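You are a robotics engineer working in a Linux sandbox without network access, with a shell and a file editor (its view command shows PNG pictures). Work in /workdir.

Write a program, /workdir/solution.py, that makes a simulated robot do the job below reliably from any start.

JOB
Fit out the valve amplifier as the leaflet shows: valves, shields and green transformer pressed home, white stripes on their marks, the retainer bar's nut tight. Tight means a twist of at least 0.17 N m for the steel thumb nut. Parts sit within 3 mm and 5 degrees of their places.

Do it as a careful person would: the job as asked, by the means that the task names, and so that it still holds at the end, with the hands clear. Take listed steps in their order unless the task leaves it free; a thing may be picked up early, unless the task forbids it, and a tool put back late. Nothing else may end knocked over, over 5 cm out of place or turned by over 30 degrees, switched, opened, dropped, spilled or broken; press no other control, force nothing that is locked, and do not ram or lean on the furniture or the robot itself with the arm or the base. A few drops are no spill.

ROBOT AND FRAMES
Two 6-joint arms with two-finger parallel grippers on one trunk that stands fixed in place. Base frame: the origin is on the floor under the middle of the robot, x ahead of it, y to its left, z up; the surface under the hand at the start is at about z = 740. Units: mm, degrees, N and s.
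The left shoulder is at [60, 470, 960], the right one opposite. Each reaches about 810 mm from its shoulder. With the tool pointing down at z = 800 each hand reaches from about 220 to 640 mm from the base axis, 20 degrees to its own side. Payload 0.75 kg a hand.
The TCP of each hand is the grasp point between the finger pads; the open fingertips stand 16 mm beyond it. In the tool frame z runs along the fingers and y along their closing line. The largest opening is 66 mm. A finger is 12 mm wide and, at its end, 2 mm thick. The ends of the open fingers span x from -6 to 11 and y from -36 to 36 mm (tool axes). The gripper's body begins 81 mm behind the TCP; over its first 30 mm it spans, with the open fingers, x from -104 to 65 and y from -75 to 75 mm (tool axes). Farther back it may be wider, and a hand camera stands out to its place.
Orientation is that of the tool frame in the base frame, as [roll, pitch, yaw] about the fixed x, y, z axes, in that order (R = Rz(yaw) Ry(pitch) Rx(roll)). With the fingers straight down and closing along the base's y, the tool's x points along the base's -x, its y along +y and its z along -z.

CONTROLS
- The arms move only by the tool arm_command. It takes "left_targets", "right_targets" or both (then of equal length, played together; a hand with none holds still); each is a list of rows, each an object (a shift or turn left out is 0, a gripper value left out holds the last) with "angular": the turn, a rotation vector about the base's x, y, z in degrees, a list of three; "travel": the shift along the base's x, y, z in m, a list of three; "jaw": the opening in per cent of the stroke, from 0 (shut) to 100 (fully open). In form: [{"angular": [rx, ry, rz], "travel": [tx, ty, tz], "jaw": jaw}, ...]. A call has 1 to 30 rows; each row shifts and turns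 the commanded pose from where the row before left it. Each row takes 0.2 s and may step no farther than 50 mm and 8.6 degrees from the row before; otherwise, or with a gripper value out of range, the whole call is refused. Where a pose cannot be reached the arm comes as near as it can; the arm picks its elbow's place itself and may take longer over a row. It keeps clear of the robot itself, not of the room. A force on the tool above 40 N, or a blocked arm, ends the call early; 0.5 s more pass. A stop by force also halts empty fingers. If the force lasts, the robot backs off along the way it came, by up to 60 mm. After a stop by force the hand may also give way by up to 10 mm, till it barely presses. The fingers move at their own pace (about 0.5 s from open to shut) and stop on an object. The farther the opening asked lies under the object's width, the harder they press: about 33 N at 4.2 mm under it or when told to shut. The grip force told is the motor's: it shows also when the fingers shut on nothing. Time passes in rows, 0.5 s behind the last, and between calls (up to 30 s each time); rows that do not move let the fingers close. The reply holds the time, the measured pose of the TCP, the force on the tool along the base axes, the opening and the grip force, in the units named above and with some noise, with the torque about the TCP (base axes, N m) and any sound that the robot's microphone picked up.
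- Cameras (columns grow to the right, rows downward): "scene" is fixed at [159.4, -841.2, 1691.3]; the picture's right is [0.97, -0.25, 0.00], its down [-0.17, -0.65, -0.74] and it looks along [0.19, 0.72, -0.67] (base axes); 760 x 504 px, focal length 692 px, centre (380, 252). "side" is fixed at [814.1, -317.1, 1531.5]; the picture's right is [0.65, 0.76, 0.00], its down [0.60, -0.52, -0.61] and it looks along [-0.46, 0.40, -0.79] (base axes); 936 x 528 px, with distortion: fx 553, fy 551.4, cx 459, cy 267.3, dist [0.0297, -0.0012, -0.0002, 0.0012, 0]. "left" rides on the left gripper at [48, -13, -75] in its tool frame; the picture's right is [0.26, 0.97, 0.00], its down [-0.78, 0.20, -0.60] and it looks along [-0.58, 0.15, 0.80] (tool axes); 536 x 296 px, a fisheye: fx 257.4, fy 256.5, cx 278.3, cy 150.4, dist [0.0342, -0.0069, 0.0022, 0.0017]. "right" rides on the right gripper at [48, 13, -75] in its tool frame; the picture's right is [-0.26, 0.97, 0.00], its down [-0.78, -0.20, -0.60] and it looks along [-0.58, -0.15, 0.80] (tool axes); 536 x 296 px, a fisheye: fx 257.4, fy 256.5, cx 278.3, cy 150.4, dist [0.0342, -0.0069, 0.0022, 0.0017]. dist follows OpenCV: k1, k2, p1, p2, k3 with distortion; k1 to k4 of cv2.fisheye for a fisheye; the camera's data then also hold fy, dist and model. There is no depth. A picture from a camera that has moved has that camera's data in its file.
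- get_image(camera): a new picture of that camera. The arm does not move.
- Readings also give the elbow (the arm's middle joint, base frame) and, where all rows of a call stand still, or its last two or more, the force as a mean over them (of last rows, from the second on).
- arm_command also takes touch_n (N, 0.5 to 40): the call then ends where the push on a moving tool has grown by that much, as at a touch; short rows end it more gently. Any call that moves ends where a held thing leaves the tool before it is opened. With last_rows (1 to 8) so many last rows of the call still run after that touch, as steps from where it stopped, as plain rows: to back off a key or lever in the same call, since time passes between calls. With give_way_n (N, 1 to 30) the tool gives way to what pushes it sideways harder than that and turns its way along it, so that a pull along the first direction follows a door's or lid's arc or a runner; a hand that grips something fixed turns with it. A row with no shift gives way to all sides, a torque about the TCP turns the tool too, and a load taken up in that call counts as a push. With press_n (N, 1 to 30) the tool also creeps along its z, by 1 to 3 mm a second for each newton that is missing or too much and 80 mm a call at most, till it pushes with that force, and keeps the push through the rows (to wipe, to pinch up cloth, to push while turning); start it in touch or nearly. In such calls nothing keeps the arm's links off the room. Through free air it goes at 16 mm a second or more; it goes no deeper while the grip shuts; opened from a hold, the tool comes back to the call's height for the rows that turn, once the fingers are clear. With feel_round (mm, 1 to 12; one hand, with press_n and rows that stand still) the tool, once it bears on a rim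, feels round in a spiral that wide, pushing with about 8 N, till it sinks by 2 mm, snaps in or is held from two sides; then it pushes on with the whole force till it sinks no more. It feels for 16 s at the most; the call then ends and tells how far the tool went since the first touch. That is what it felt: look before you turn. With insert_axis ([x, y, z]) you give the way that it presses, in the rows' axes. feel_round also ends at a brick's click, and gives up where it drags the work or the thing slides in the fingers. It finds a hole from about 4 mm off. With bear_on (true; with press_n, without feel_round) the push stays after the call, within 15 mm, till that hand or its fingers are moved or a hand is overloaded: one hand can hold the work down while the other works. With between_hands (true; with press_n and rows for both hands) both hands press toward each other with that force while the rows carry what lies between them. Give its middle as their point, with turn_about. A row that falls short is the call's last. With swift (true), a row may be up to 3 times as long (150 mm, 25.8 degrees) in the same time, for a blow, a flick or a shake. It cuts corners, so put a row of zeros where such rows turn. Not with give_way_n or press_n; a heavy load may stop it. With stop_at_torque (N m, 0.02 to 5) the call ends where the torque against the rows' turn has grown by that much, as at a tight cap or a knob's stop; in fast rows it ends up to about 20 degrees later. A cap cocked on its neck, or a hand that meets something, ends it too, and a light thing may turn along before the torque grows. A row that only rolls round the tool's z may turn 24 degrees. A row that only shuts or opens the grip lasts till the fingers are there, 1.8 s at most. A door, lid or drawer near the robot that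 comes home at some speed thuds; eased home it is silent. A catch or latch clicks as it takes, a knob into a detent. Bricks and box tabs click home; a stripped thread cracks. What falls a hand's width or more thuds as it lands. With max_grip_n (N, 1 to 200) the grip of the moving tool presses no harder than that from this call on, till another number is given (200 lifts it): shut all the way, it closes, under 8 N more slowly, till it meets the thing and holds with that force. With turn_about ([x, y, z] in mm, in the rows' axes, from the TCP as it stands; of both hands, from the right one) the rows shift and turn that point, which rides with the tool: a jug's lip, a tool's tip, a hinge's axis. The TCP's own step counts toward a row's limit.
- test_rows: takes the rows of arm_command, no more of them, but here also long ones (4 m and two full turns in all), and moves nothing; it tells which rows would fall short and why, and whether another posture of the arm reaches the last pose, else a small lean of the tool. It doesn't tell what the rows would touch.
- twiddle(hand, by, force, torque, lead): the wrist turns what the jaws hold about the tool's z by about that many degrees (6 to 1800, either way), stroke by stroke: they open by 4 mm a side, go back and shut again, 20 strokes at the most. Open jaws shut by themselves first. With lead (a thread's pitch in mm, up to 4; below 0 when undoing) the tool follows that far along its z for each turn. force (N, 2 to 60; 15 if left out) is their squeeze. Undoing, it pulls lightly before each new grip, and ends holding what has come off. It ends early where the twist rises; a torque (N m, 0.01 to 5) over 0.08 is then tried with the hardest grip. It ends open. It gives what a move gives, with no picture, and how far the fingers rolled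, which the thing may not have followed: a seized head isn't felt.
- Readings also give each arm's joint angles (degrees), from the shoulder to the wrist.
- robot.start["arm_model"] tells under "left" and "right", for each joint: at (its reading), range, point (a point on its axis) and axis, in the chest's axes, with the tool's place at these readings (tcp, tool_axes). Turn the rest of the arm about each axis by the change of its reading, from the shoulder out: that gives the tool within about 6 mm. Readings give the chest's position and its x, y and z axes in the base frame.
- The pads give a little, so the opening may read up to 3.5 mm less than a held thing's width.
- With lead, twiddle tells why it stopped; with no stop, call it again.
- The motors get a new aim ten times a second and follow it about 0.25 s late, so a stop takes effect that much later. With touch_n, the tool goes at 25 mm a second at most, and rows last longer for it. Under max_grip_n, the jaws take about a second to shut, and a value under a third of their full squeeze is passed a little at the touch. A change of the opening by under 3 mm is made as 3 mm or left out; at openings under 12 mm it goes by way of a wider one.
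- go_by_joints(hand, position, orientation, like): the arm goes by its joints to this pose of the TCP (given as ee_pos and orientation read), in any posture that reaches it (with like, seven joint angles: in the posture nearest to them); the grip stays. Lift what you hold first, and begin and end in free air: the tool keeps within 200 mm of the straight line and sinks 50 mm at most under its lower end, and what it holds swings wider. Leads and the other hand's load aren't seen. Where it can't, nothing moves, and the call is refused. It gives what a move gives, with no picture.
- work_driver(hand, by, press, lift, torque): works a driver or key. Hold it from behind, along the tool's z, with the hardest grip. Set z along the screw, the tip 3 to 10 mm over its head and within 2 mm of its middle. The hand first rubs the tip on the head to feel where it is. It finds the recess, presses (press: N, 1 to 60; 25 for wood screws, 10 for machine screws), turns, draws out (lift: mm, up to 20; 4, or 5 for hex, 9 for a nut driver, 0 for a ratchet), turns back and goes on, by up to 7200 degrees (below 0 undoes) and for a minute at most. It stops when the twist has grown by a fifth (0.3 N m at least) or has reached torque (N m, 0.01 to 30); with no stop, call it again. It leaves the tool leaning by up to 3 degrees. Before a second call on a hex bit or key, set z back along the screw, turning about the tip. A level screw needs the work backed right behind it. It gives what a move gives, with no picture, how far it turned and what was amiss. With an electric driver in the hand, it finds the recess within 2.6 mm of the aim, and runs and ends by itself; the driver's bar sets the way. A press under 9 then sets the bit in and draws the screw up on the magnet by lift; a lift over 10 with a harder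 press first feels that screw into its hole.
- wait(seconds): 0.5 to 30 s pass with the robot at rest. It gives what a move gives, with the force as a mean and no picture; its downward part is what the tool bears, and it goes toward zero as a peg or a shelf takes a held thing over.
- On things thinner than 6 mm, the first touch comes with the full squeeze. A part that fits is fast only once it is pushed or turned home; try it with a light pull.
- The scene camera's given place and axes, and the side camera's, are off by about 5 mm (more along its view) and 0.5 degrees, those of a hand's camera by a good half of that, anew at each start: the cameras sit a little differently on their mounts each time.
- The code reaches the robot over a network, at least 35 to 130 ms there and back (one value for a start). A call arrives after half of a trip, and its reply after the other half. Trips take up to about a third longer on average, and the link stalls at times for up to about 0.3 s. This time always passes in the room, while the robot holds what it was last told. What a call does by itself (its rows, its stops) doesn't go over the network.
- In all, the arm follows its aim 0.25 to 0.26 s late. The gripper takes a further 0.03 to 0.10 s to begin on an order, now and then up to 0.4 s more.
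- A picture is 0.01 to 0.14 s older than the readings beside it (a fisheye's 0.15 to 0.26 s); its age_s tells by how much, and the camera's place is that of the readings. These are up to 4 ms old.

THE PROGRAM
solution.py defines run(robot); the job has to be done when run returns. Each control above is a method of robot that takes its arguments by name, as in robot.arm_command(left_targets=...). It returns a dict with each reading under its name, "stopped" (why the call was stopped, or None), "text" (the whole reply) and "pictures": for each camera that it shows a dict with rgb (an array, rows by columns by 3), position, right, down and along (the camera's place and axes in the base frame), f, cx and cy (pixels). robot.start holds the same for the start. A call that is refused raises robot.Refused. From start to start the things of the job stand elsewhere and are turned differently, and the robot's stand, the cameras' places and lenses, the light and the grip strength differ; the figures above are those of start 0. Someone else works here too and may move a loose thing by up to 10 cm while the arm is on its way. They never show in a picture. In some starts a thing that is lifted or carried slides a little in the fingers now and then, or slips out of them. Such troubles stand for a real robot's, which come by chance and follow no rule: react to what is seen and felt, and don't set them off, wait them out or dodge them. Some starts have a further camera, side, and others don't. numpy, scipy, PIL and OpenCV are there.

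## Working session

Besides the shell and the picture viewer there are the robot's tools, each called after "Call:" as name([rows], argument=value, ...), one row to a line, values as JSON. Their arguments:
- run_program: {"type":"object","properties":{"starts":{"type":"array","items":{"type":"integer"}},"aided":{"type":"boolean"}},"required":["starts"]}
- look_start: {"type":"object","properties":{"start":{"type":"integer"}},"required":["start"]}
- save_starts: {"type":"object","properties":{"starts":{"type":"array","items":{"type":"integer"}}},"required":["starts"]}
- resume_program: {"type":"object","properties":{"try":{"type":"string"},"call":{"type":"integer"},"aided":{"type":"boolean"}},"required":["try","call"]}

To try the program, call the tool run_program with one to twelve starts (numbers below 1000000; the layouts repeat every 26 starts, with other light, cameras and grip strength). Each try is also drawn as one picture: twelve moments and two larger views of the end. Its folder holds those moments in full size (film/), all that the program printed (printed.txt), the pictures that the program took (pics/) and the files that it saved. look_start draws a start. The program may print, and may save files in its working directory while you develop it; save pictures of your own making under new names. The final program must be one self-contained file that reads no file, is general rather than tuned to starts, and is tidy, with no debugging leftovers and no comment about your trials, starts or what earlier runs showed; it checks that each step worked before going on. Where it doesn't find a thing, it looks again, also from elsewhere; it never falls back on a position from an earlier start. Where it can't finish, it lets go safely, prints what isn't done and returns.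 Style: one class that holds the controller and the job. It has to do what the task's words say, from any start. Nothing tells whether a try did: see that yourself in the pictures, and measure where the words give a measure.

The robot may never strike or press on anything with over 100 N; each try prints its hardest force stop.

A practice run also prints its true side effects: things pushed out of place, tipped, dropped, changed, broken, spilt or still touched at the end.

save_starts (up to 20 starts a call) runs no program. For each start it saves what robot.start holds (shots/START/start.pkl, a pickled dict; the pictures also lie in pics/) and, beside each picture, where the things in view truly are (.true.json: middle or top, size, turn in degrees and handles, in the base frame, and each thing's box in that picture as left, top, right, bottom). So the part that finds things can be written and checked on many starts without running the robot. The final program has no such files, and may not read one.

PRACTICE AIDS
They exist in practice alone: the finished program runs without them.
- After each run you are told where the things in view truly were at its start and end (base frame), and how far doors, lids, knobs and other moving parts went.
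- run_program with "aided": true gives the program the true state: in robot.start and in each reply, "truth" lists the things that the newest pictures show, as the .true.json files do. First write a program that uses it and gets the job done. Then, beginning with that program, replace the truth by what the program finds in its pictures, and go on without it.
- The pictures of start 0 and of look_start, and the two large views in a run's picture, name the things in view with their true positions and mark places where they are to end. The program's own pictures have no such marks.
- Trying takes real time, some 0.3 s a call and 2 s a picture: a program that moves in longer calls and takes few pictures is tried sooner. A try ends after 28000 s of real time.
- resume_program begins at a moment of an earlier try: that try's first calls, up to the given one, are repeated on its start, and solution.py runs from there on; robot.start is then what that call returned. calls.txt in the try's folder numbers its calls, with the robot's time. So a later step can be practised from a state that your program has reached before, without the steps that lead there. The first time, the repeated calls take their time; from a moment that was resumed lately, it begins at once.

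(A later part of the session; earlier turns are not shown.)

```bash
cd /workdir; cat src/75_fit.py src/80_job.py src/99_run.py
```

```text
    # ---------------------------------------------------------------- putting parts on the amplifier

    def sight_again(self, views):
        """Corrects the amplifier's pose as this hand sees it; once the bar is on, that tells best where the post is."""
        arm, views = views[0].arm, [self.past_load(view) for view in views]
        sighting = self.sight_amp(views, arm.amp, (3.0, 0.7), (7, 3, 2, 1.5))
        if self.filled("bar", POST):
            foot, frame = self.home_pose("bar", POST, sighting.amp if len(views) == 1 else arm.amp)
            fit = self.fit(views, "bar", foot, frame, (5.0, 5.0, 3.0, 1.0, 1.0, 8.0) if len(views) == 1 else (2.0, 2.0, 1.0, 1.0, 1.0, 8.0), (7, 3, 2))
            if fit.share > 0.45:
                arm.amp = (fit.foot - sighting.amp[1] @ np.append(POST, POST_SHOULDER - DECK), sighting.amp[1])
                return
        if sighting.share > 0.45:
            arm.amp = sighting.amp
        elif len(views) == 1:
            self.lost.append(self.amp[0])
            raise Trouble("the amplifier is not where it was")

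    def line_up(self, arm, spot, level):
        """Brings the held part's foot over a spot of the amplifier by sight."""
        part, arm.amp = arm.holds, self.amp
        frame, merit = self.best_turn(arm, *self.home_pose(part.kind, spot), False)
        if merit < min(part.merit, 0.0) - 3.0:
            raise Trouble(f"the {NAMES[part.kind]} is held wrongly for its place")
        frame = arm.amp[1].T @ frame

        def over(height):
            return self.hand_for(part, self.on_amp(*spot, level + height, arm.amp), arm.amp[1] @ frame)

        points = self.on_amp(*spot, level) + rings({"bar": (45.0, -35.0), "nut": (30.0, -13.0), "shield": (26.0, RIM - level)}.get(part.kind, (20.0, 0.0)))[::4]
        self.travel(arm, self.vantage(arm, *over(14.0), points, self.solids(part)), rest=2)
        views = [self.inspect(arm)]
        self.sight_again(views)
        self.travel(arm, self.joints_for(arm, *over(14.0)), rest=2)
        self.sight_again(views + [self.inspect(arm)])
        self.move(arm, *over(6.0), 6.0, rest=2)
        self.settle(arm, part.inside[0], self.on_amp(*spot, level + 6.0, arm.amp), 4.0, 2.0)

    def turn_of(self, arm, part, frame):
        """How far the part in this hand is turned about the upright of these axes."""
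        return bearing(frame.T @ self.held_pose(arm, part.inside)[1][:, 0])

    def free_turns(self, arm, part, foot, frame):
        """The range of turns through which the hand can go round a seated part, from where it is."""
        turns = np.arange(-240.0, 241.0, 4.0)
        places, axes = self.hand_for(part, foot, frame @ spin(2, self.turn_of(arm, part, frame) + turns))
        merit = self.rate(arm, part.kind, foot, frame, places, axes, self.solids(part))
        here = np.argmin(np.abs(turns) + 999.0 * (merit < -50.0))
        runs = ndimage.label(merit > max(min(merit[np.abs(turns - turns[here]) < 42.0].max() - 2.5, 2.0, merit[here] - 0.3), -50.0))[0]
        free = turns[runs == runs[here]] if runs[here] else np.zeros(1)
        return free.min(), free.max()

    def swivel(self, arm, foot, frame, angle, **options):
        """Carries the hand round the axis of the seated part that it holds, bearing on it lightly."""
        part, strain = arm.holds, self.strain(arm, foot, 2.0)
        start, joints, path = self.turn_of(arm, part, frame), arm.joints, []
        count = int(abs(angle) / 6.0) + 1
        for share in np.arange(1, count + 1) / count:
            joints = self.joints_for(arm, *self.hand_for(part, foot, frame @ spin(2, start + share * angle)), joints)
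            path.append(joints + strain)
        self.follow(arm, path, rest=2, **options)

    def regrip(self, arm, foot, frame, angle):
        """Lets a seated part go and takes it again this much farther round."""
        part = arm.holds
        self.put_at(part, foot, frame @ spin(2, self.turn_of(arm, part, frame)))
        self.release(arm)
        part.inside = (part.planned[0], part.planned[1] @ spin(2, bearing(part.planned[1].T @ part.inside[1][:, 0]) - angle))
        self.set_jaw(arm, self.opening_for(arm, part, *self.hand_for(part, foot, part.frame)), 1)
        self.reach_for(arm, part)
        self.clasp(arm, part)

    def turn_by(self, arm, foot, frame, angle):
        """Turns a seated part, with new grips where the hand runs out of room."""
        part = arm.holds
        for _ in range(16):
            low, high = self.free_turns(arm, part, foot, frame)
            step = np.clip(angle, low - 2.0, high + 2.0)
            if abs(step) < min(abs(angle), 12.0):
                self.regrip(arm, foot, frame, np.clip(-angle - 12.0 * np.sign(angle), low, high))
                continue
            before = self.turn_of(arm, part, frame)
            self.swivel(arm, foot, frame, step)
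            angle -= step + wrap(self.turn_of(arm, part, frame) - before - step)
            if abs(angle) < 0.7:
                return
        raise Trouble(f"there is no room to turn the {NAMES[part.kind]}")

    def stripe_to_mark(self, arm, foot, frame):
        """Turns a seated part till its stripe is at the mark; a stripe that is in doubt is read anew on the way."""
        part = arm.holds
        for _ in range(4):
            if part.doubt > SURE:
                self.read_stripe(part, [self.inspect(arm, False)])
            turn = self.turn_of(arm, part, frame)
            if abs(turn) < 1.0:
                break
            self.turn_by(arm, foot, frame, -turn)
            if part.doubt > FAIR:
                break
        if part.doubt > FAIR:
            raise Trouble(f"the stripe of the {NAMES[part.kind]} has to be looked at again")

    def stripe_miss(self, part):
        """Looks at a fitted part from the side of its mark; gives how far the stripe is off it."""
        part.doubt, part.looked = 20.0, np.zeros(360)
        arm = self.view_stripe(part)
        miss = bearing(self.home_pose(part.kind, part.seat, arm.amp)[1].T @ part.frame[:, 0]) * (part.doubt < FAIR)
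        self.put_at(part, *self.home_pose(part.kind, part.seat))
        part.doubt = 1.0
        return miss

    def true_up(self, part):
        """Checks the stripe of a fitted part; if that is off its mark, the part is twisted loose, to be turned and pressed home anew."""
        while part.home and part.misses < 7:
            miss = self.stripe_miss(part)
            if abs(miss) < min(2.4 + 0.3 * part.misses, 3.9):
                return
            move, part.misses = self.grip_in_place(part), part.misses + 1
            self.take(move)
            arm, foot, frame = move.arm, self.spot(move.arm, part.inside[0]), self.home_pose(part.kind, part.seat, move.arm.amp)[1]
            low, high = self.free_turns(arm, part, foot, frame)
            for angle in (7.0, 10.0, 13.0):
                if part.home:
                    self.swivel(arm, foot, frame, angle if min(high, 14.0) - miss > miss - max(low, -14.0) else -angle)
            self.put_at(part, foot, frame @ spin(2, self.turn_of(arm, part, frame)))
            part.others, part.doubt, self.pops = None, 2.0 * FAIR, []
            self.release(arm)

    def plug_in(self, arm, spot):
        """Seats the held valve or transformer in its socket, turns it to its mark and presses it home."""
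        part = arm.holds
        if not part.seat:
            self.line_up(arm, spot, RIM)
            mouth = self.on_amp(*spot, RIM, arm.amp)
            if not self.land(arm, part.inside[0], mouth, RIM - SHAPES[part.kind].home, 2.6 if part.kind == "small" else 5.0):
                raise Trouble(f"the {NAMES[part.kind]} did not go into its socket")
            part.seat, foot = spot, self.spot(arm, part.inside[0])
            if part.kind in STRIPES and np.hypot(*(foot - mouth)[:2]) > 3.0:
                self.regrip(arm, np.append(mouth[:2], foot[2]), arm.amp[1], 0.0)
        foot = self.spot(arm, part.inside[0])
        if part.kind in STRIPES and part.others is None:
            self.stripe_to_mark(arm, foot, self.home_pose(part.kind, spot, arm.amp)[1])
        self.touch_down(arm, part.inside[0], foot - 2.0 * UP, part.kind not in STRIPES)
        self.press_home(arm, foot)
        if part.kind in STRIPES:
            self.true_up(part)

    def press_home(self, arm, foot):
        """Presses the seated part till it snaps in; one that was in before and only doubted need not snap."""
        part = arm.holds
        self.press(arm, foot)
        if not part.home:
            if part.others is None:
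                part.doubt = max(part.doubt, 2.0 * FAIR)
                raise Trouble(f"the {NAMES[part.kind]} did not snap in")
            self.suspect(part.others)
        self.leave_home(arm, part.seat)

    def leave_home(self, arm, spot):
        part = arm.holds
        part.seat, part.home, part.others = spot, spot, None
        self.put_at(part, *self.home_pose(part.kind, spot))
        self.release(arm)

    def cover(self, arm, spot):
        """Lowers the held shield over a small valve, which a touch from the side would loosen, and presses it onto the socket."""
        part, top = arm.holds, SHAPES["small"].home + SHAPES["small"].height
        if not part.seat:
            self.line_up(arm, spot, top - 2.5)
            point, axes, rim = part.inside[0], self.tool_pose(arm)[1], self.on_amp(*spot, RIM, arm.amp)
            self.aim_over(arm, point, self.on_amp(*spot, top - 10.0, arm.amp))
            if self.touch_down(arm, point, self.on_amp(*spot, top - 7.5, arm.amp), False) > 1.5 or not self.lower(arm, point, rim + 2.0 * UP, axes):
                raise Trouble("the shield does not slide down over its valve")
            if not self.hop(arm, point, rim):
                raise Trouble("the shield does not go over its socket")
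            part.seat = spot
            self.sink(arm, point, RIM - 10.0)
            if not self.filled("small", spot):
                raise Trouble("a small valve popped out under its shield")
        self.press_home(arm, self.spot(arm, part.inside[0]))

    def onto_post(self, arm, depth):
        """Lines the hole of the held part up with the post and lets it sink this far."""
        part = arm.holds
        self.line_up(arm, POST, POST_TOP)
        if not self.land(arm, part.inside[0], self.on_amp(*POST, POST_TOP, arm.amp), depth, 0.5 * depth - 1.0):
            raise Trouble(f"the {NAMES[part.kind]} did not go onto the post")

    def lay_bar(self, arm, spot):
        """Lowers the bar over the post till it lies on the post's shoulder and the large valves."""
        self.onto_post(arm, 12.0)
        home, point = self.home_pose("bar", spot, arm.amp)[0], arm.holds.inside[0]
        if self.touch_down(arm, point, home - 2.0 * UP) > 4.5 and not self.seek(arm, point, home, 2.0):
            raise Trouble("the retainer bar does not come down on the valves")
        self.leave_home(arm, spot)

    def stroke(self, arm, foot, frame, angle):
        """Turns the nut by a stroke; tells whether the twist stopped it."""
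        try:
            self.swivel(arm, foot, frame, angle, stop_at_torque=TIGHT)
        except Trouble:
            if "torque" not in (self.reply["stopped"] or ""):
                raise
            return True
        return False

    def screw_on(self, arm, spot):
        """Sets the nut on the post and turns it down, stroke by stroke, till the twist stops it twice running."""
        part = arm.holds
        if not part.seat:
            self.onto_post(arm, 9.0)
            part.seat = spot
        foot, frame, stops = self.spot(arm, part.inside[0]), arm.amp[1], 0
        while part.turned < 2.0 * 360.0 * NUT_RUN / PITCH:
            low, high = self.free_turns(arm, part, foot, frame)
            if high - low < 12.0:
                raise Trouble("there is no room to turn the thumb nut")
            if low > -20.0:
                self.regrip(arm, foot, frame, min(high, 150.0 + low))
                foot = foot + 0.6 * (self.spot(arm, part.inside[0]) - foot) * (1, 1, 0)
                low = self.free_turns(arm, part, foot, frame)[0]
            before = self.turn_of(arm, part, frame)
            stops = stops + 1 if self.stroke(arm, foot, frame, np.clip(low, -150.0, -12.0)) else 0
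            turn = abs(wrap(self.turn_of(arm, part, frame) - before))
            if stops > 1 and turn < 15.0 and part.turned > 180.0 * NUT_RUN / PITCH:
                self.leave_home(arm, spot)
                return
            part.turned += max(turn, 10.0)
            foot = foot + 0.6 * (self.spot(arm, part.inside[0]) - foot) * (1, 1, 0) - UP * PITCH * turn / 360.0 * (part.turned < 360.0 * NUT_RUN / PITCH)
        raise Trouble("the thumb nut does not get tight")

    # ---------------------------------------------------------------- the job

    def take_stock(self, views):
        """Finds the bench, the fixtures and the parts in the views of a survey."""
        self.find_bench(views)
        self.find_fixtures(views)
        self.find_loose(views)
        self.back = max([self.back] + [part.foot[0] + SHAPES[part.kind].radius + 20.0 for part in self.parts])
        self.near = max(self.front + 35.0, min((part.foot[0] + 10.0 for part in self.parts), default=0.0))
        for bar in self.loose("bar"):
            self.fixtures.append(np.array([*bar.foot[:2], bearing(bar.frame[:, 0]), 20.0, 24.0, 0.0, TABLE + 13.0]))
        self.failures = dict.fromkeys(self.steps(), 0)

    def steps(self):
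        """The places to fill, in the leaflet's order; where that is free, the awkward ones first."""
        valves = self.in_order([(kind, spot) for kind, spots in SOCKETS.items() for spot in spots])
        return valves + self.in_order([("shield", spot) for spot in SOCKETS["small"]], valves) + [("bar", POST), ("nut", POST)]

    def filled(self, kind, spot):
        return any(part.kind == kind and part.home == spot for part in self.parts)

    def advance(self, kind, spot):
        """Carries one part: to its place, or out of harm's way."""
        if self.lost or not any(part.kind == kind and part.seat in (None, spot) for part in self.parts):
            self.look_again()
        arm = next((arm for arm in self.arms.values() if arm.holds), None)
        if arm is None:
            for part in self.parts:
                if part.kind == kind and kind in STRIPES and part.others is None and not part.home:
                    self.seek_stripe(part)
            move = self.next_move(kind, spot)
            if move.merit < -12.5:
                raise Trouble(f"neither hand can take the {NAMES[kind]} to its place")
            arm = move.arm
            move.part.tried.append((arm, move.axes))
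            self.take(move)
            if move.aside or not move.part.seat:
                self.lift(arm)
            if move.aside:
                return self.set_down(arm, *move.aside)
        elif arm.holds.kind != kind or arm.holds.misses % 2 == 0:
            return self.put_away(arm)
        arm.holds.misses += 1
        return {"shield": self.cover, "bar": self.lay_bar, "nut": self.screw_on}.get(kind, self.plug_in)(arm, spot)

    def recover(self):
        """Gets the hands into free air after a step has gone wrong; a part that is fast, or only needs a new grip, stays in its seat."""
        for arm in self.arms.values():
            part, height = arm.holds, self.tool_pose(arm)[0][2]
            seated = part and part.seat and self.held_pose(arm)[0][2] < (POST_TOP if part.seat == POST else RIM) + 1.5
            if seated and (part.home or part.turned or part.others is not None or part.kind in SOCKETS and part.doubt > FAIR and part.misses % 3):
                self.put_at(part, *self.held_pose(arm))
                self.release(arm)
            elif part and height < 950.0:
                self.lift(arm)
            elif height < 950.0:
                self.rise(arm, min(height + 80.0, 960.0))

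    def work(self):
        """Fills place after place; a step that goes wrong is tried again, or later where the order is free."""
        troubled = False
        for _ in range(80):
            left = [step for step in self.failures if not self.filled(*step)]
            step = min(left, key=lambda step: (STAGES[step[0]], self.failures[step] // 3), default=None)
            if step is None or self.failures[step] >= 9:
                return
            try:
                if troubled:
                    self.recover()
                troubled = False
                self.advance(*step)
            except (Trouble, self.robot.Refused) as trouble:
                print(f"{NAMES[step[0]]}: {trouble}")
                self.failures[step], troubled = self.failures[step] + 1, True

    def withdraw(self):
        """Puts down what the hands still hold and takes them clear."""
        for attempt in range(3):
            try:
                self.recover()
                for arm in self.arms.values():
                    if arm.holds and attempt < 2:
                        self.put_away(arm)
                    self.retire(arm)
                return
            except (Trouble, self.robot.Refused) as trouble:
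                print(trouble)

    def run(self):
        try:
            self.take_stock(self.survey())
            self.work()
        except (Trouble, self.robot.Refused) as trouble:
            print(trouble)
        self.withdraw()
        left = {kind: count - sum(part.kind == kind and bool(part.home) for part in self.parts) for kind, count in COUNTS.items()}
        left = ", ".join(f"{count} {NAMES[kind]}" for kind, count in left.items() if count)
        print(f"Not fitted: {left}." if left else "The amplifier is fitted out.")
def run(robot):
    Fitter(robot).run()
```

```bash
cd /workdir; cat src/35_parts.py src/40_survey.py
```

```text
    # ---------------------------------------------------------------- finding the parts

    @staticmethod
    def outline(kind, eye):
        """For each piece of a thing seen from `eye`: outline points, the ways along and out, and which are exposed."""
        ahead = unit(LOOKS[kind][0][0].mean(0) - eye)
        aside = unit(np.cross(ahead, (0.01, 0.02, 1.0)))
        basis = np.column_stack([aside, np.cross(ahead, aside)])

        def flat(points):
            return (100.0 * (points - eye) @ basis / ((points - eye) @ ahead)[:, None]).astype(np.float32)

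        hulls = [points[cv2.convexHull(flat(points), returnPoints=False)[:, 0]] for points, *_ in LOOKS[kind]]
        edges = []
        for hull, (_, name, count, _) in zip(hulls, LOOKS[kind]):
            loop = np.vstack([hull, hull[:1]])
            run = np.append(0.0, np.cumsum(np.linalg.norm(np.diff(flat(loop), axis=0), axis=1)))
            stops = (np.arange(count) + 0.5) * run[-1] / count
            points = np.column_stack([np.interp(stops, run, column) for column in loop.T])
            along = unit(np.diff(loop, axis=0))[np.searchsorted(run, stops) - 1]
            across = unit(np.cross(along, points - eye))
            across *= np.sign(np.sum(across * (points - hull.mean(0)), axis=1))[:, None]
            exposed = np.full(count, np.ptp(hull[:, 2]) > 0.1 or unit(eye - hull.mean(0))[2] > 0.25)
            for other, look in zip(hulls, LOOKS[kind]):
                if other is not hull and (look[1] == name == "-light" or look is LOOKS[kind][0] and look[1] == "edge" and name != "-edge"):
                    exposed &= [cv2.pointPolygonTest(flat(other), spot, True) < 0.0 for spot in flat(points + 1.5 * across).tolist()]
            edges.append((points, along, across, exposed))
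        return edges

    def showing(self, views, point):
        """The views that have a point near enough and within their open area."""
        return [view for view in views if np.linalg.norm(view.place - point) < 480.0 and self.sample(self.layer(view, "open"), self.project(view, point[None]))[0] > 0.99]

    def consensus(self, views, name, points, share=0.5):
        """A quantile of what the views show of a layer at each point; infinite where none sees it."""
        values = np.full((len(views),) + points.shape[:-1], np.inf, np.float32)
        for row, view in zip(values, views):
            pixels = self.project(view, points)
            seen = (self.sample(self.layer(view, "open"), pixels) > 0.99) & (np.linalg.norm(points - view.place, axis=-1) < 480.0)
            row[seen] = self.sample(self.layer(view, name), pixels[seen])
        values.sort(0)
        ranks = np.rint(share * np.maximum(np.isfinite(values).sum(0) - 1, 0)).astype(int)
        return np.take_along_axis(values, ranks[None], 0)[0]

    def match(self, views, kind, feet, frames, grain, solids):
        """How clearly the outline of a thing shows in the views at each of these poses."""
        middle = UP * np.vstack([look[0] for look in LOOKS[kind]])[:, 2].max() / 2
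        slopes = np.arange(-85.0, 90.0, 10.0) if kind not in ("bar", "rack") else np.full(18, 89.0)
        if kind not in self.outlines:
            self.outlines[kind] = [self.outline(kind, middle + 300.0 * spin(1, -slope)[:, 0]) for slope in slopes]
        middles = feet + frames @ middle
        total, weight = np.zeros(len(feet)), np.full(len(feet), 0.5)
        for view in views:
            far = np.linalg.norm(middles - view.place, axis=1)
            seen = np.flatnonzero((self.sample(self.layer(view, "open"), self.project(view, middles)) > 0.99) & (far < 480.0))
            seen = seen[self.in_sight(view.place, middles[seen], solids)]
            eyes = unit(np.einsum("ni,nij->nj", view.place - middles[seen], frames[seen]))
            bins = np.minimum(np.degrees(np.arcsin(eyes[:, 2])) // 10 + 9, 17).astype(int)
            facing = frames[seen] @ spin(2, bearing(eyes) * (slopes[0] < 0))
            score, count = np.zeros(len(seen)), np.zeros(len(seen))
            for index, (_, name, _, _) in enumerate(LOOKS[kind]):
                points, _, across, exposed = (np.array(column)[:, ::2] for column in zip(*(edges[index] for edges in self.outlines[kind])))
                pairs = np.concatenate([points - grain * across, points + grain * across], 1)[bins]
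                pixels = self.project(view, feet[seen, None] + pairs @ np.swapaxes(facing, 1, 2))
                step = self.step(view, name, *np.split(pixels, 2, 1)) - 0.05 * (name == "any")
                usable = exposed[bins] & np.logical_and(*np.split(self.sample(self.layer(view, "open"), pixels) > 0.99, 2, 1))
                score += np.sum(np.clip(step / 0.3, -1.0, 1.0) * usable, axis=1)
                count += usable.sum(1)
            trust = (300.0 / far[seen]) ** 2 / 25.0
            total[seen] += trust * score
            weight[seen] += trust * count
        return total / weight

    def fit(self, views, kind, foot, frame, spread, reaches=(5, 3, 2), pivot=0.0, solids=None, basis=np.eye(3)):
        """Fits a thing's pose to its edges, from a guess that may be off by `spread` (shifts along a basis, turns about a pivot)."""
        centre, pieces = foot + frame @ (pivot * UP if np.ndim(pivot) == 0 else pivot), np.eye(len(LOOKS[kind]))

        def posed(values):
            turn = twist(basis @ values[3:6])
            return centre + basis @ values[:3] + turn @ (foot - centre), turn @ frame

        values, spread = np.zeros(6 + len(pieces)), np.append(spread, np.full(len(pieces), 0.5))
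        for reach in reaches:
            place, axes = posed(values)
            tracks, swells, expected = [], [], 0
            for view in views:
                scale = view.focal[0] / np.linalg.norm(place + axes @ LOOKS[kind][0][0].mean(0) - view.place)
                for (points, along, across, exposed), (_, name, _, slack), piece in zip(self.outline(kind, (view.place - place) @ axes), LOOKS[kind], pieces):
                    spots, weight = place + points @ axes.T, 1.0 / np.hypot(1.0, 2.0 * slack * scale)
                    found, normals, clear, shown = self.trace(view, spots, (along @ axes.T, across @ axes.T), name, 0.035, reach + round(slack * scale))
                    if solids is not None:
                        exposed = exposed & self.in_sight(view.place, spots, solids)
                    if kind in STRIPES:
                        exposed = exposed & ((np.abs(bearing(points)) > 40.0) | (np.abs(along[:, 2]) < 0.7))
                    use = clear & exposed
                    expected += np.sum(shown & exposed)
                    tracks.append((view, points[use], found[use], weight * normals[use]))
                    swells.append(np.tile(weight * scale * piece, (use.sum(), 1)))
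            swells = np.vstack(swells)
            values, _, misses = self.adjust(lambda values: self.edge_misses(tracks, *posed(values)) + swells @ values[6:],
                                            values, 0.0 * values, spread / 2.0, 0.25 * reach, 2)
        foot, frame = posed(values)
        share = np.sum(np.abs(misses) < 1.0) / max(expected, 20)
        score = self.match(views, kind, foot[None], frame[None], 2.0 if len(views) > 2 else 1.5, () if solids is None else solids)[0] + share / 2
        return Record(foot=foot, frame=frame, share=share, score=score, change=values)

    @staticmethod
    def grid(xs, ys, height):
        return np.stack([*np.meshgrid(xs, ys, indexing="ij"), np.full((len(xs), len(ys)), height)], -1)

    def find_bench(self, views):
        """Finds the bay between the two tapes, the bench's front edge and the foot of the leaflet."""
        xs, ys = np.arange(200.0, 800.0, 3.0), self.amp[0][1] + np.arange(-480.0, 400.0, 2.0)
        light = np.minimum(self.consensus(views, "light", self.grid(xs, ys, TABLE)), 2.0)
        ridge = np.clip(light - np.maximum(np.roll(light, 6, 1), np.roll(light, -6, 1)), 0.0, 0.2)[(xs > 290) & (xs < 650)].mean(0)
        pairs = np.interp(ys - BAY_HALF, ys, ridge) + np.interp(ys + BAY_HALF, ys, ridge)
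        self.middle = ys[np.argmax(pairs * (np.abs(ys - self.amp[0][1]) < 170.0))]
        bay = light[:, np.abs(ys - self.middle) < 170.0]
        self.front = xs[np.argmax(np.mean(np.abs(bay - 1.0) < 0.22, axis=1) > 0.5)]
        paper = (np.mean(bay > 1.15, axis=1) > 0.3) & (xs > 600.0)
        self.back = xs[paper.argmax()] - 4.0 if paper.any() else 740.0

    def home_in(self, views, kind, foot, frame, step, count, solids):
        """The best match among the poses a few steps aside of this one; the nearer ones are preferred a little."""
        tell, steps = TELLTALES[kind][0], step * np.arange(-count, count + 1.0)
        turns = np.arange(-15.0, 16.0, 5.0) if frame[2, 2] < 0.7 else np.arange(-4.0, 5.0, 2.0) if kind == "bar" else np.zeros(1)
        frames = np.tile(spin(2, turns) @ frame, (len(steps) ** 2, 1, 1))
        shifts = np.repeat(self.grid(steps, steps, 0.0).reshape(-1, 3), len(turns), axis=0)
        feet = foot + shifts + tell * (frame[:, 2] - frames[:, :, 2])
        best = np.argmax(self.match(views, kind, feet, frames, max(step, 2.0), solids) - 0.006 * np.linalg.norm(shifts, axis=1))
        return feet[best], frames[best]

    def cap_signs(self, views, foot, frame, solids):
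        """Evidence that a lying small valve has its cap where this pose has it: that end is the darker one."""
        patch = self.grid(np.linspace(17.5, 22.0, 4), np.linspace(-5.0, 5.0, 5), 0.0).reshape(-1, 3) @ spin(2, bearing(frame[:, 2])).T
        middle, total = foot + SMALL_MIDDLE * frame[:, 2], 0.0
        for view in views:
            shades = []
            for points in (middle + patch, middle - patch):
                pixels = self.project(view, points)
                seen = (self.sample(self.layer(view, "open"), pixels) > 0.99) & self.in_sight(view.place, points, solids)
                shades += [np.log(np.median(self.sample(self.layer(view, "light"), pixels[seen])) + 0.1)] if seen.mean() > 0.6 else []
            trust = (1.0 - (unit(middle - view.place) @ frame[:, 2]) ** 2) ** 3 * min(200.0 / np.linalg.norm(middle - view.place), 1.5)
            total += trust * np.clip(shades[1] - shades[0], -0.4, 0.4) if len(shades) == 2 else 0.0
        return total

    def refine(self, views, kind, foot, frame, step, count, spread, solids, sense=0.0):
        """A thing's pose and score from a guess that may be some steps off.

        One that lies is also tried end for end; `sense` is the evidence so far that it lies the guessed way round."""
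        guesses, fits, lying = [(foot, frame, sense)], [], frame[2, 2] < 0.7
        if lying:
            guesses.append((foot + (2.0 * SMALL_MIDDLE if kind == "small" else SHAPES[kind].height + 5.0) * frame[:, 2], spin(2, 180.0) @ frame, -sense))
        for *guess, sense in guesses:
            fit = self.fit(views, kind, *self.home_in(views, kind, *guess, step, count, solids), spread, (3, 2), TELLTALES[kind][0], solids)
            fit.sense = sense + (self.cap_signs(views, fit.foot, fit.frame, solids) if lying and kind == "small" else 0.0)
            fits.append(fit)
        best = max(fits, key=lambda fit: fit.score + fit.sense)
        best.sense = best.sense + best.score - np.mean([fit.score + fit.sense for fit in fits])
        return best

    def new_part(self, kind, foot, frame, score, sense=0.0):
        part = Record(kind=kind, score=score, sense=sense, seat=None, home=None, others=None, doubt=GUESS, looked=np.zeros(360), moves=0, misses=0, tried=[], turned=0.0)
        part.foot, part.frame, part.inside, part.gripped = foot, frame, (foot, frame), (foot, frame)
        part.solid = self.solid_of(kind, foot, frame) if kind in SHAPES else None
        return part

    def candidates(self, views, kind, xs, ys, lying, solids):
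        """The best few poses of a kind of thing over a patch of the bench, standing or lying."""
        tell, name, least, grain = TELLTALES[kind]
        if lying:
            levels, frames = [TABLE + SHAPES[kind].radius], spin(2, np.arange(0.0, 360.0, 20.0)) @ spin(1, 90.0)
        else:
            levels = [TABLE + tell + lift for lift in ([0.0] if kind in ("shield", "nut", "rack") else [0.0, 12.5])]
            frames = spin(2, np.arange(0.0, 180.0, 6.0) if kind in ("bar", "rack") else np.zeros(1))
        step = grain * (1.5 if lying else 1.0)
        cells = np.array([self.grid(np.arange(*xs, step), np.arange(*ys, step), level) for level in levels])
        values = np.nan_to_num(self.consensus(views, name.lstrip("-"), cells), posinf=float(name[0] == "-"))
        if name[0] == "-":
            values = np.minimum(ndimage.grey_closing(values, (1, 13, 13)), 1.0 if kind in ("small", "large") else 1.3) - values
        elif kind in ("bar", "rack"):
            values = ndimage.uniform_filter(values, (1, 7, 7))
        cells = cells[(values > least) & (np.minimum(self.distance(cells, solids), self.beside(cells)) > (6.0 if lying else 0.0))]
        frames = np.tile(frames, (len(cells), 1, 1))
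        cells = np.repeat(cells, len(frames) // max(len(cells), 1), axis=0)
        feet = cells - tell * frames[:, :, 2]
        scores, found = self.match(views, kind, feet, frames, grain, solids), []
        while len(found) < 3 + 2 * COUNTS.get(kind, 0) and scores.max(initial=0.0) > 0.12:
            best = scores.argmax()
            scores[np.hypot(*(cells - cells[best]).T[:2]) < 6.0 * grain] = 0.0
            how = (4, (3, 3, 2, 2, 2, 5)) if lying else (2, (8, 8, 8, 0.2, 0.2, 8))
            fit = self.refine(self.showing(views, cells[best]), kind, feet[best], frames[best], step / 2.5, *how, solids)
            found.append(self.new_part(kind, fit.foot, fit.frame, fit.score, fit.sense))
        return found

    def find_parts(self, views, xs, ys):
        """Adds the parts that are still unaccounted for, as far as they show on this patch of the bench."""
        for kind in ("bar", "green", "large", "shield", "small", "nut"):
            missing = COUNTS[kind] - sum(part.kind == kind for part in self.parts)
            if not missing:
                continue
            solids = self.solids()
            found = self.candidates(views, kind, xs, ys, False, solids)
            if kind == "small" or kind in ("green", "large") and sum(part.score > 0.9 for part in found) < missing:
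                found += self.candidates(views, kind, xs, ys, True, solids)
            for part in sorted(found, key=lambda part: -part.score):
                axis = part.foot + np.linspace(0.45, 0.9, 5)[:, None] * SHAPES[kind].height * part.frame[:, 2]
                apart = self.distance(axis, [solid for solid in self.solids() if solid[6] > TABLE + 13.5]).min() > min(SHAPES[kind].radius, 12.0) - (8.0 if self.lies(part) else 4.0)
                if missing and apart and part.score > (0.7 if kind == "nut" else 0.55):
                    self.parts.append(part)
                    missing -= 1
            for view in views:
                view.layers = {name: view.layers[name] for name in ("open", "grey") if name in view.layers}

    def find_fixtures(self, views):
        """Finds the rack, and how high the things of the neighbouring bays stand."""
        racks = self.candidates(views, "rack", (self.front + 50.0, self.back - 50.0), (self.middle - 220.0, self.middle + 220.0), False, self.amp_solids())
        for rack in sorted((rack for rack in racks if rack.score > 0.55), key=lambda rack: -rack.score)[:1]:
            self.fixtures.append(np.array([*rack.foot[:2], bearing(rack.frame[:, 0]), 105.0, 55.0, 0.0, TABLE + 22.0]))
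        xs, ys, zs = (FIELD_LOW[axis] + FIELD_STEP * np.arange(FIELD_SIZE[axis]) for axis in range(3))
        beside = np.abs(np.abs(ys - self.middle) - BAY_HALF - 110.0) < 90.0
        taken = np.zeros(FIELD_SIZE, bool)
        taken[:, beside, 0] = ((xs > self.front + 10.0) & (xs < self.back))[:, None]
        for level in np.flatnonzero(zs < TABLE + 110.0)[1:]:
            cells = self.grid(xs, ys[beside], zs[level])[taken[:, beside, level - 1]]
            stays = np.zeros(taken[:, beside, level].shape, bool)
            stays[taken[:, beside, level - 1]] = self.consensus(views, "vivid", cells, 0.2) > 0.3
            taken[:, beside, level] = ndimage.binary_opening(stays, np.ones((3, 3)))
        taken[..., 0] = False
        self.field = (ndimage.distance_transform_edt(~taken) * FIELD_STEP - FIELD_STEP / 2).astype(np.float32)

    def beside(self, points):
        """From each point to the things of the neighbouring bays."""
        cells = np.clip(np.rint((points - FIELD_LOW) / FIELD_STEP), 0, np.array(FIELD_SIZE) - 1).astype(np.int16)
        return self.field[cells[..., 0], cells[..., 1], cells[..., 2]]

    def stripe_signs(self, views, kind, foot, frame, solids):
        """For each degree round a keyed part's own axes: how much it looks like the stripe, and how well it is seen."""
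        angles = np.arange(360.0)
        total, weight = np.zeros(360), np.zeros(360)
        for view in views:
            for radii, heights, flank, square in STRIPES[kind]:
                points = foot + (np.array(radii)[..., None] * compass(angles)[:, None] + np.array(heights)[..., None] * UP) @ frame.T
                normals = (compass(angles) if np.ndim(heights) else np.tile(UP, (360, 1))) @ frame.T
                pixels, middles = self.project(view, points), points.mean(1)
                facing = np.sum(normals * unit((view.place - middles) @ (np.eye(3) - np.ndim(heights) * np.outer(frame[:, 2], frame[:, 2]))), axis=1)
                shade = self.sample(self.layer(view, "white" if kind == "large" else "green"), pixels) * (1.0 if kind == "large" else -1.0)
                inside = ndimage.uniform_filter1d(shade, 7, axis=0, mode="wrap")
                ridge = np.quantile(inside - np.maximum(np.roll(shade, flank, 0), np.roll(shade, -flank, 0)), 0.35, axis=1)
                width = np.linalg.norm(np.roll(pixels, 6, 0) - np.roll(pixels, -6, 0), axis=2).mean(1)
                seen = (self.sample(self.layer(view, "open"), pixels).min(1) > 0.99) & (facing > square) & self.in_sight(view.place, middles, solids, 2.5)
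                trust = seen * np.clip(width / 6.0 - 0.25, 0.0, 1.0) * np.clip(np.linalg.norm(pixels[:, 0] - pixels[:, -1], axis=1) / 12.0, 0.0, 1.0)
                total += trust * np.clip(ridge, -0.05, 0.3)
                weight += trust
        return total, weight

    # ---------------------------------------------------------------- the survey

    def park(self, arm):
        self.follow(arm, self.swing(arm, self.joints_for(arm, np.array([370.0, -430.0 * arm.sign, 1080.0]), attitude(0.0, 10.0))))

    def viewpoint(self, arm, target, heading, lean, distance, off=20.0):
        """Joint angles from which the camera has the target above the fingers, leaning no more than needed."""
        outward = bearing(target - arm.shoulder)
        for share in np.linspace(0.0, 1.0, 21):
            axes = attitude(heading + share * wrap(outward - heading), lean + share * (45.0 - lean))
            place = target - axes @ (distance * spin(1, -off)[:, 2] + (48.0, 0.0, -75.0))
            place[2] = max(place[2], 950.0)
            if self.inverse(arm, place, axes)[1] < 565.0:
                return self.joints_for(arm, place, axes)
        return None

    def visit(self, arm, target, *how):
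        joints = self.viewpoint(arm, np.array(target, float), *how)
        if joints is None:
            return []
        self.follow(arm, self.swing(arm, joints), rest=2)
        return [self.look(arm)]

    def sweep(self, arm, turn=0.0):
        """Views of this arm's half of the bench."""
        views = []
        for row, (y, heading) in enumerate(((215.0, 15.0), (90.0, 40.0), (-35.0, 20.0))):
            for x in (290.0, 400.0, 510.0, 630.0)[::-1 if row % 2 else 1]:
                views += self.visit(arm, (x, -y * arm.sign, TABLE), (heading + turn) * arm.sign, -12.0, 310.0)
        return views

    def circle_round(self, arm, target, aside=0.0):
        """Views of one place from four sides."""
        outward, views = bearing(target - arm.shoulder), []
        for turn, lean, distance in ((55, -10, 270), (15, 35, 240), (-35, 25, 250), (-60, -10, 270)):
            views += self.visit(arm, target, outward - (turn + aside) * arm.sign, lean, distance, 24.0)
        return views

    def sure_sightings(self, views):
        """The sightings of the amplifier, one for each view, that leave no doubt."""
        sightings = []
        for view in views:
            self.place_view(view)
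            guess = self.search_amp([view], bearing(self.amp[1][:, 0]) + np.arange(-8.0, 9.0, 4.0))
            sightings.append(self.sight_amp([view], guess, (10, 3), (6, 3, 2, 1.5)))
            view.layers.clear()
        return [sighting for sighting in sightings if sighting.share > 0.75 and sighting.count > 100]

    def look_over(self, arm):
        """Views of the bench and round the amplifier, till this arm has sighted it often enough."""
        views = self.sweep(arm)
        for view in views[::4]:
            self.sight_fingers(view)
        self.amp = self.amp if self.sightings else self.search_amp(views)
        sure = self.sure_sightings(views)
        for aside in (0.0, 18.0, -18.0):
            self.amp = min((one.amp for one in sure), key=lambda amp: sum(np.linalg.norm(other.amp[0] - amp[0]) for other in sure), default=self.amp)
            more = self.circle_round(arm, np.append(self.amp[0][:2], DECK), aside)
            views, sure = views + more, sure + self.sure_sightings(more)
            if len(sure) >= 6:
                break
            self.amp = self.search_amp(more or views)
        for sighting in sure:
            if np.linalg.norm(sighting.amp[0] - np.median([other.amp[0] for other in sure], axis=0)) < 45.0:
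                self.add_sighting(sighting)
        self.park(arm)
        return views

    def survey(self):
        """Looks the bench over with both hands, finds the amplifier and calibrates the arms on it."""
        self.park(self.arms["right"])
        views = [view for arm in self.arms.values() for view in self.look_over(arm)]
        if not self.sightings:
            raise Trouble("the amplifier was not found")
        self.calibrate()
        self.calibrate()
        for view in views:
            self.place_view(view)
        return views

    def follow_amp(self, views):
        """Finds the amplifier again, in case it has been moved, and with it the parts that sit in it."""
        views = sorted(views, key=lambda view: np.linalg.norm(self.project(view, self.amp[0]) - (view.centre[0], 90.0)))[:10]
        best = max((self.sight_amp(views, guess, (10, 3), (7, 4, 2, 1.5)) for guess in (self.amp, self.search_amp(views))), key=lambda found: found.share)
        if best.share > 0.45 and np.linalg.norm(best.amp[0] - self.amp[0]) + np.linalg.norm(untwist(best.amp[1] @ self.amp[1].T)) > 4.0:
            old, self.amp = self.amp, (np.append(best.amp[0][:2], DECK), spin(2, bearing(best.amp[1][:, 0])))
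            turn = self.amp[1] @ old[1].T
            for part in self.parts:
                if part.seat:
                    self.put_at(part, self.amp[0] + turn @ (part.foot - old[0]), turn @ part.frame)

    def find_loose(self, views):
        """Adds the missing parts that these views show, and reads their stripes; a part that stands high may hide the nut."""
        known = len(self.parts)
        self.find_parts(views, (self.front + 5.0, self.back - 10.0), (self.middle - 290.0, self.middle + 290.0))
        for part in self.parts[known:]:
            self.read_stripe(part, self.showing(views, part.foot + TELLTALES[part.kind][0] * part.frame[:, 2]))
        for part in sorted(self.loose(), key=lambda part: -part.foot[2]):
            perched = part.kind != "bar" and not self.lies(part) and part.foot[2] > TABLE + 9.0 and self.distance(part.foot[None], self.fixtures)[0] > 0.0
            if perched and not any(other.kind == "nut" for other in self.parts):
                self.parts.append(self.new_part("nut", np.append(part.foot[:2], TABLE), np.eye(3), 0.0))

    def look_again(self):
        """Looks the bench over anew, each time from other sides, for what has moved or is missing."""
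        views, self.rounds = [], self.rounds + 1
        for arm in self.arms.values():
            self.retire(arm)
        for arm in (arm for arm in self.arms.values() if not arm.holds):
            self.set_jaw(arm, STROKE)
            views += self.sweep(arm, (0.0, -25.0, 25.0)[self.rounds % 3])
            for place in self.lost:
                views += self.circle_round(arm, np.append(place[:2], TABLE + 20.0))
            self.park(arm)
        self.lost = []
        self.follow_amp(views)
        for part in self.loose():
            near = self.showing(views, part.foot + TELLTALES[part.kind][0] * part.frame[:, 2])
            if all(part is not arm.holds for arm in self.arms.values()) and len(near) > 2 and not self.confirm(part, near, 3):
                self.parts = [other for other in self.parts if other is not part]
        self.find_loose(views)
```

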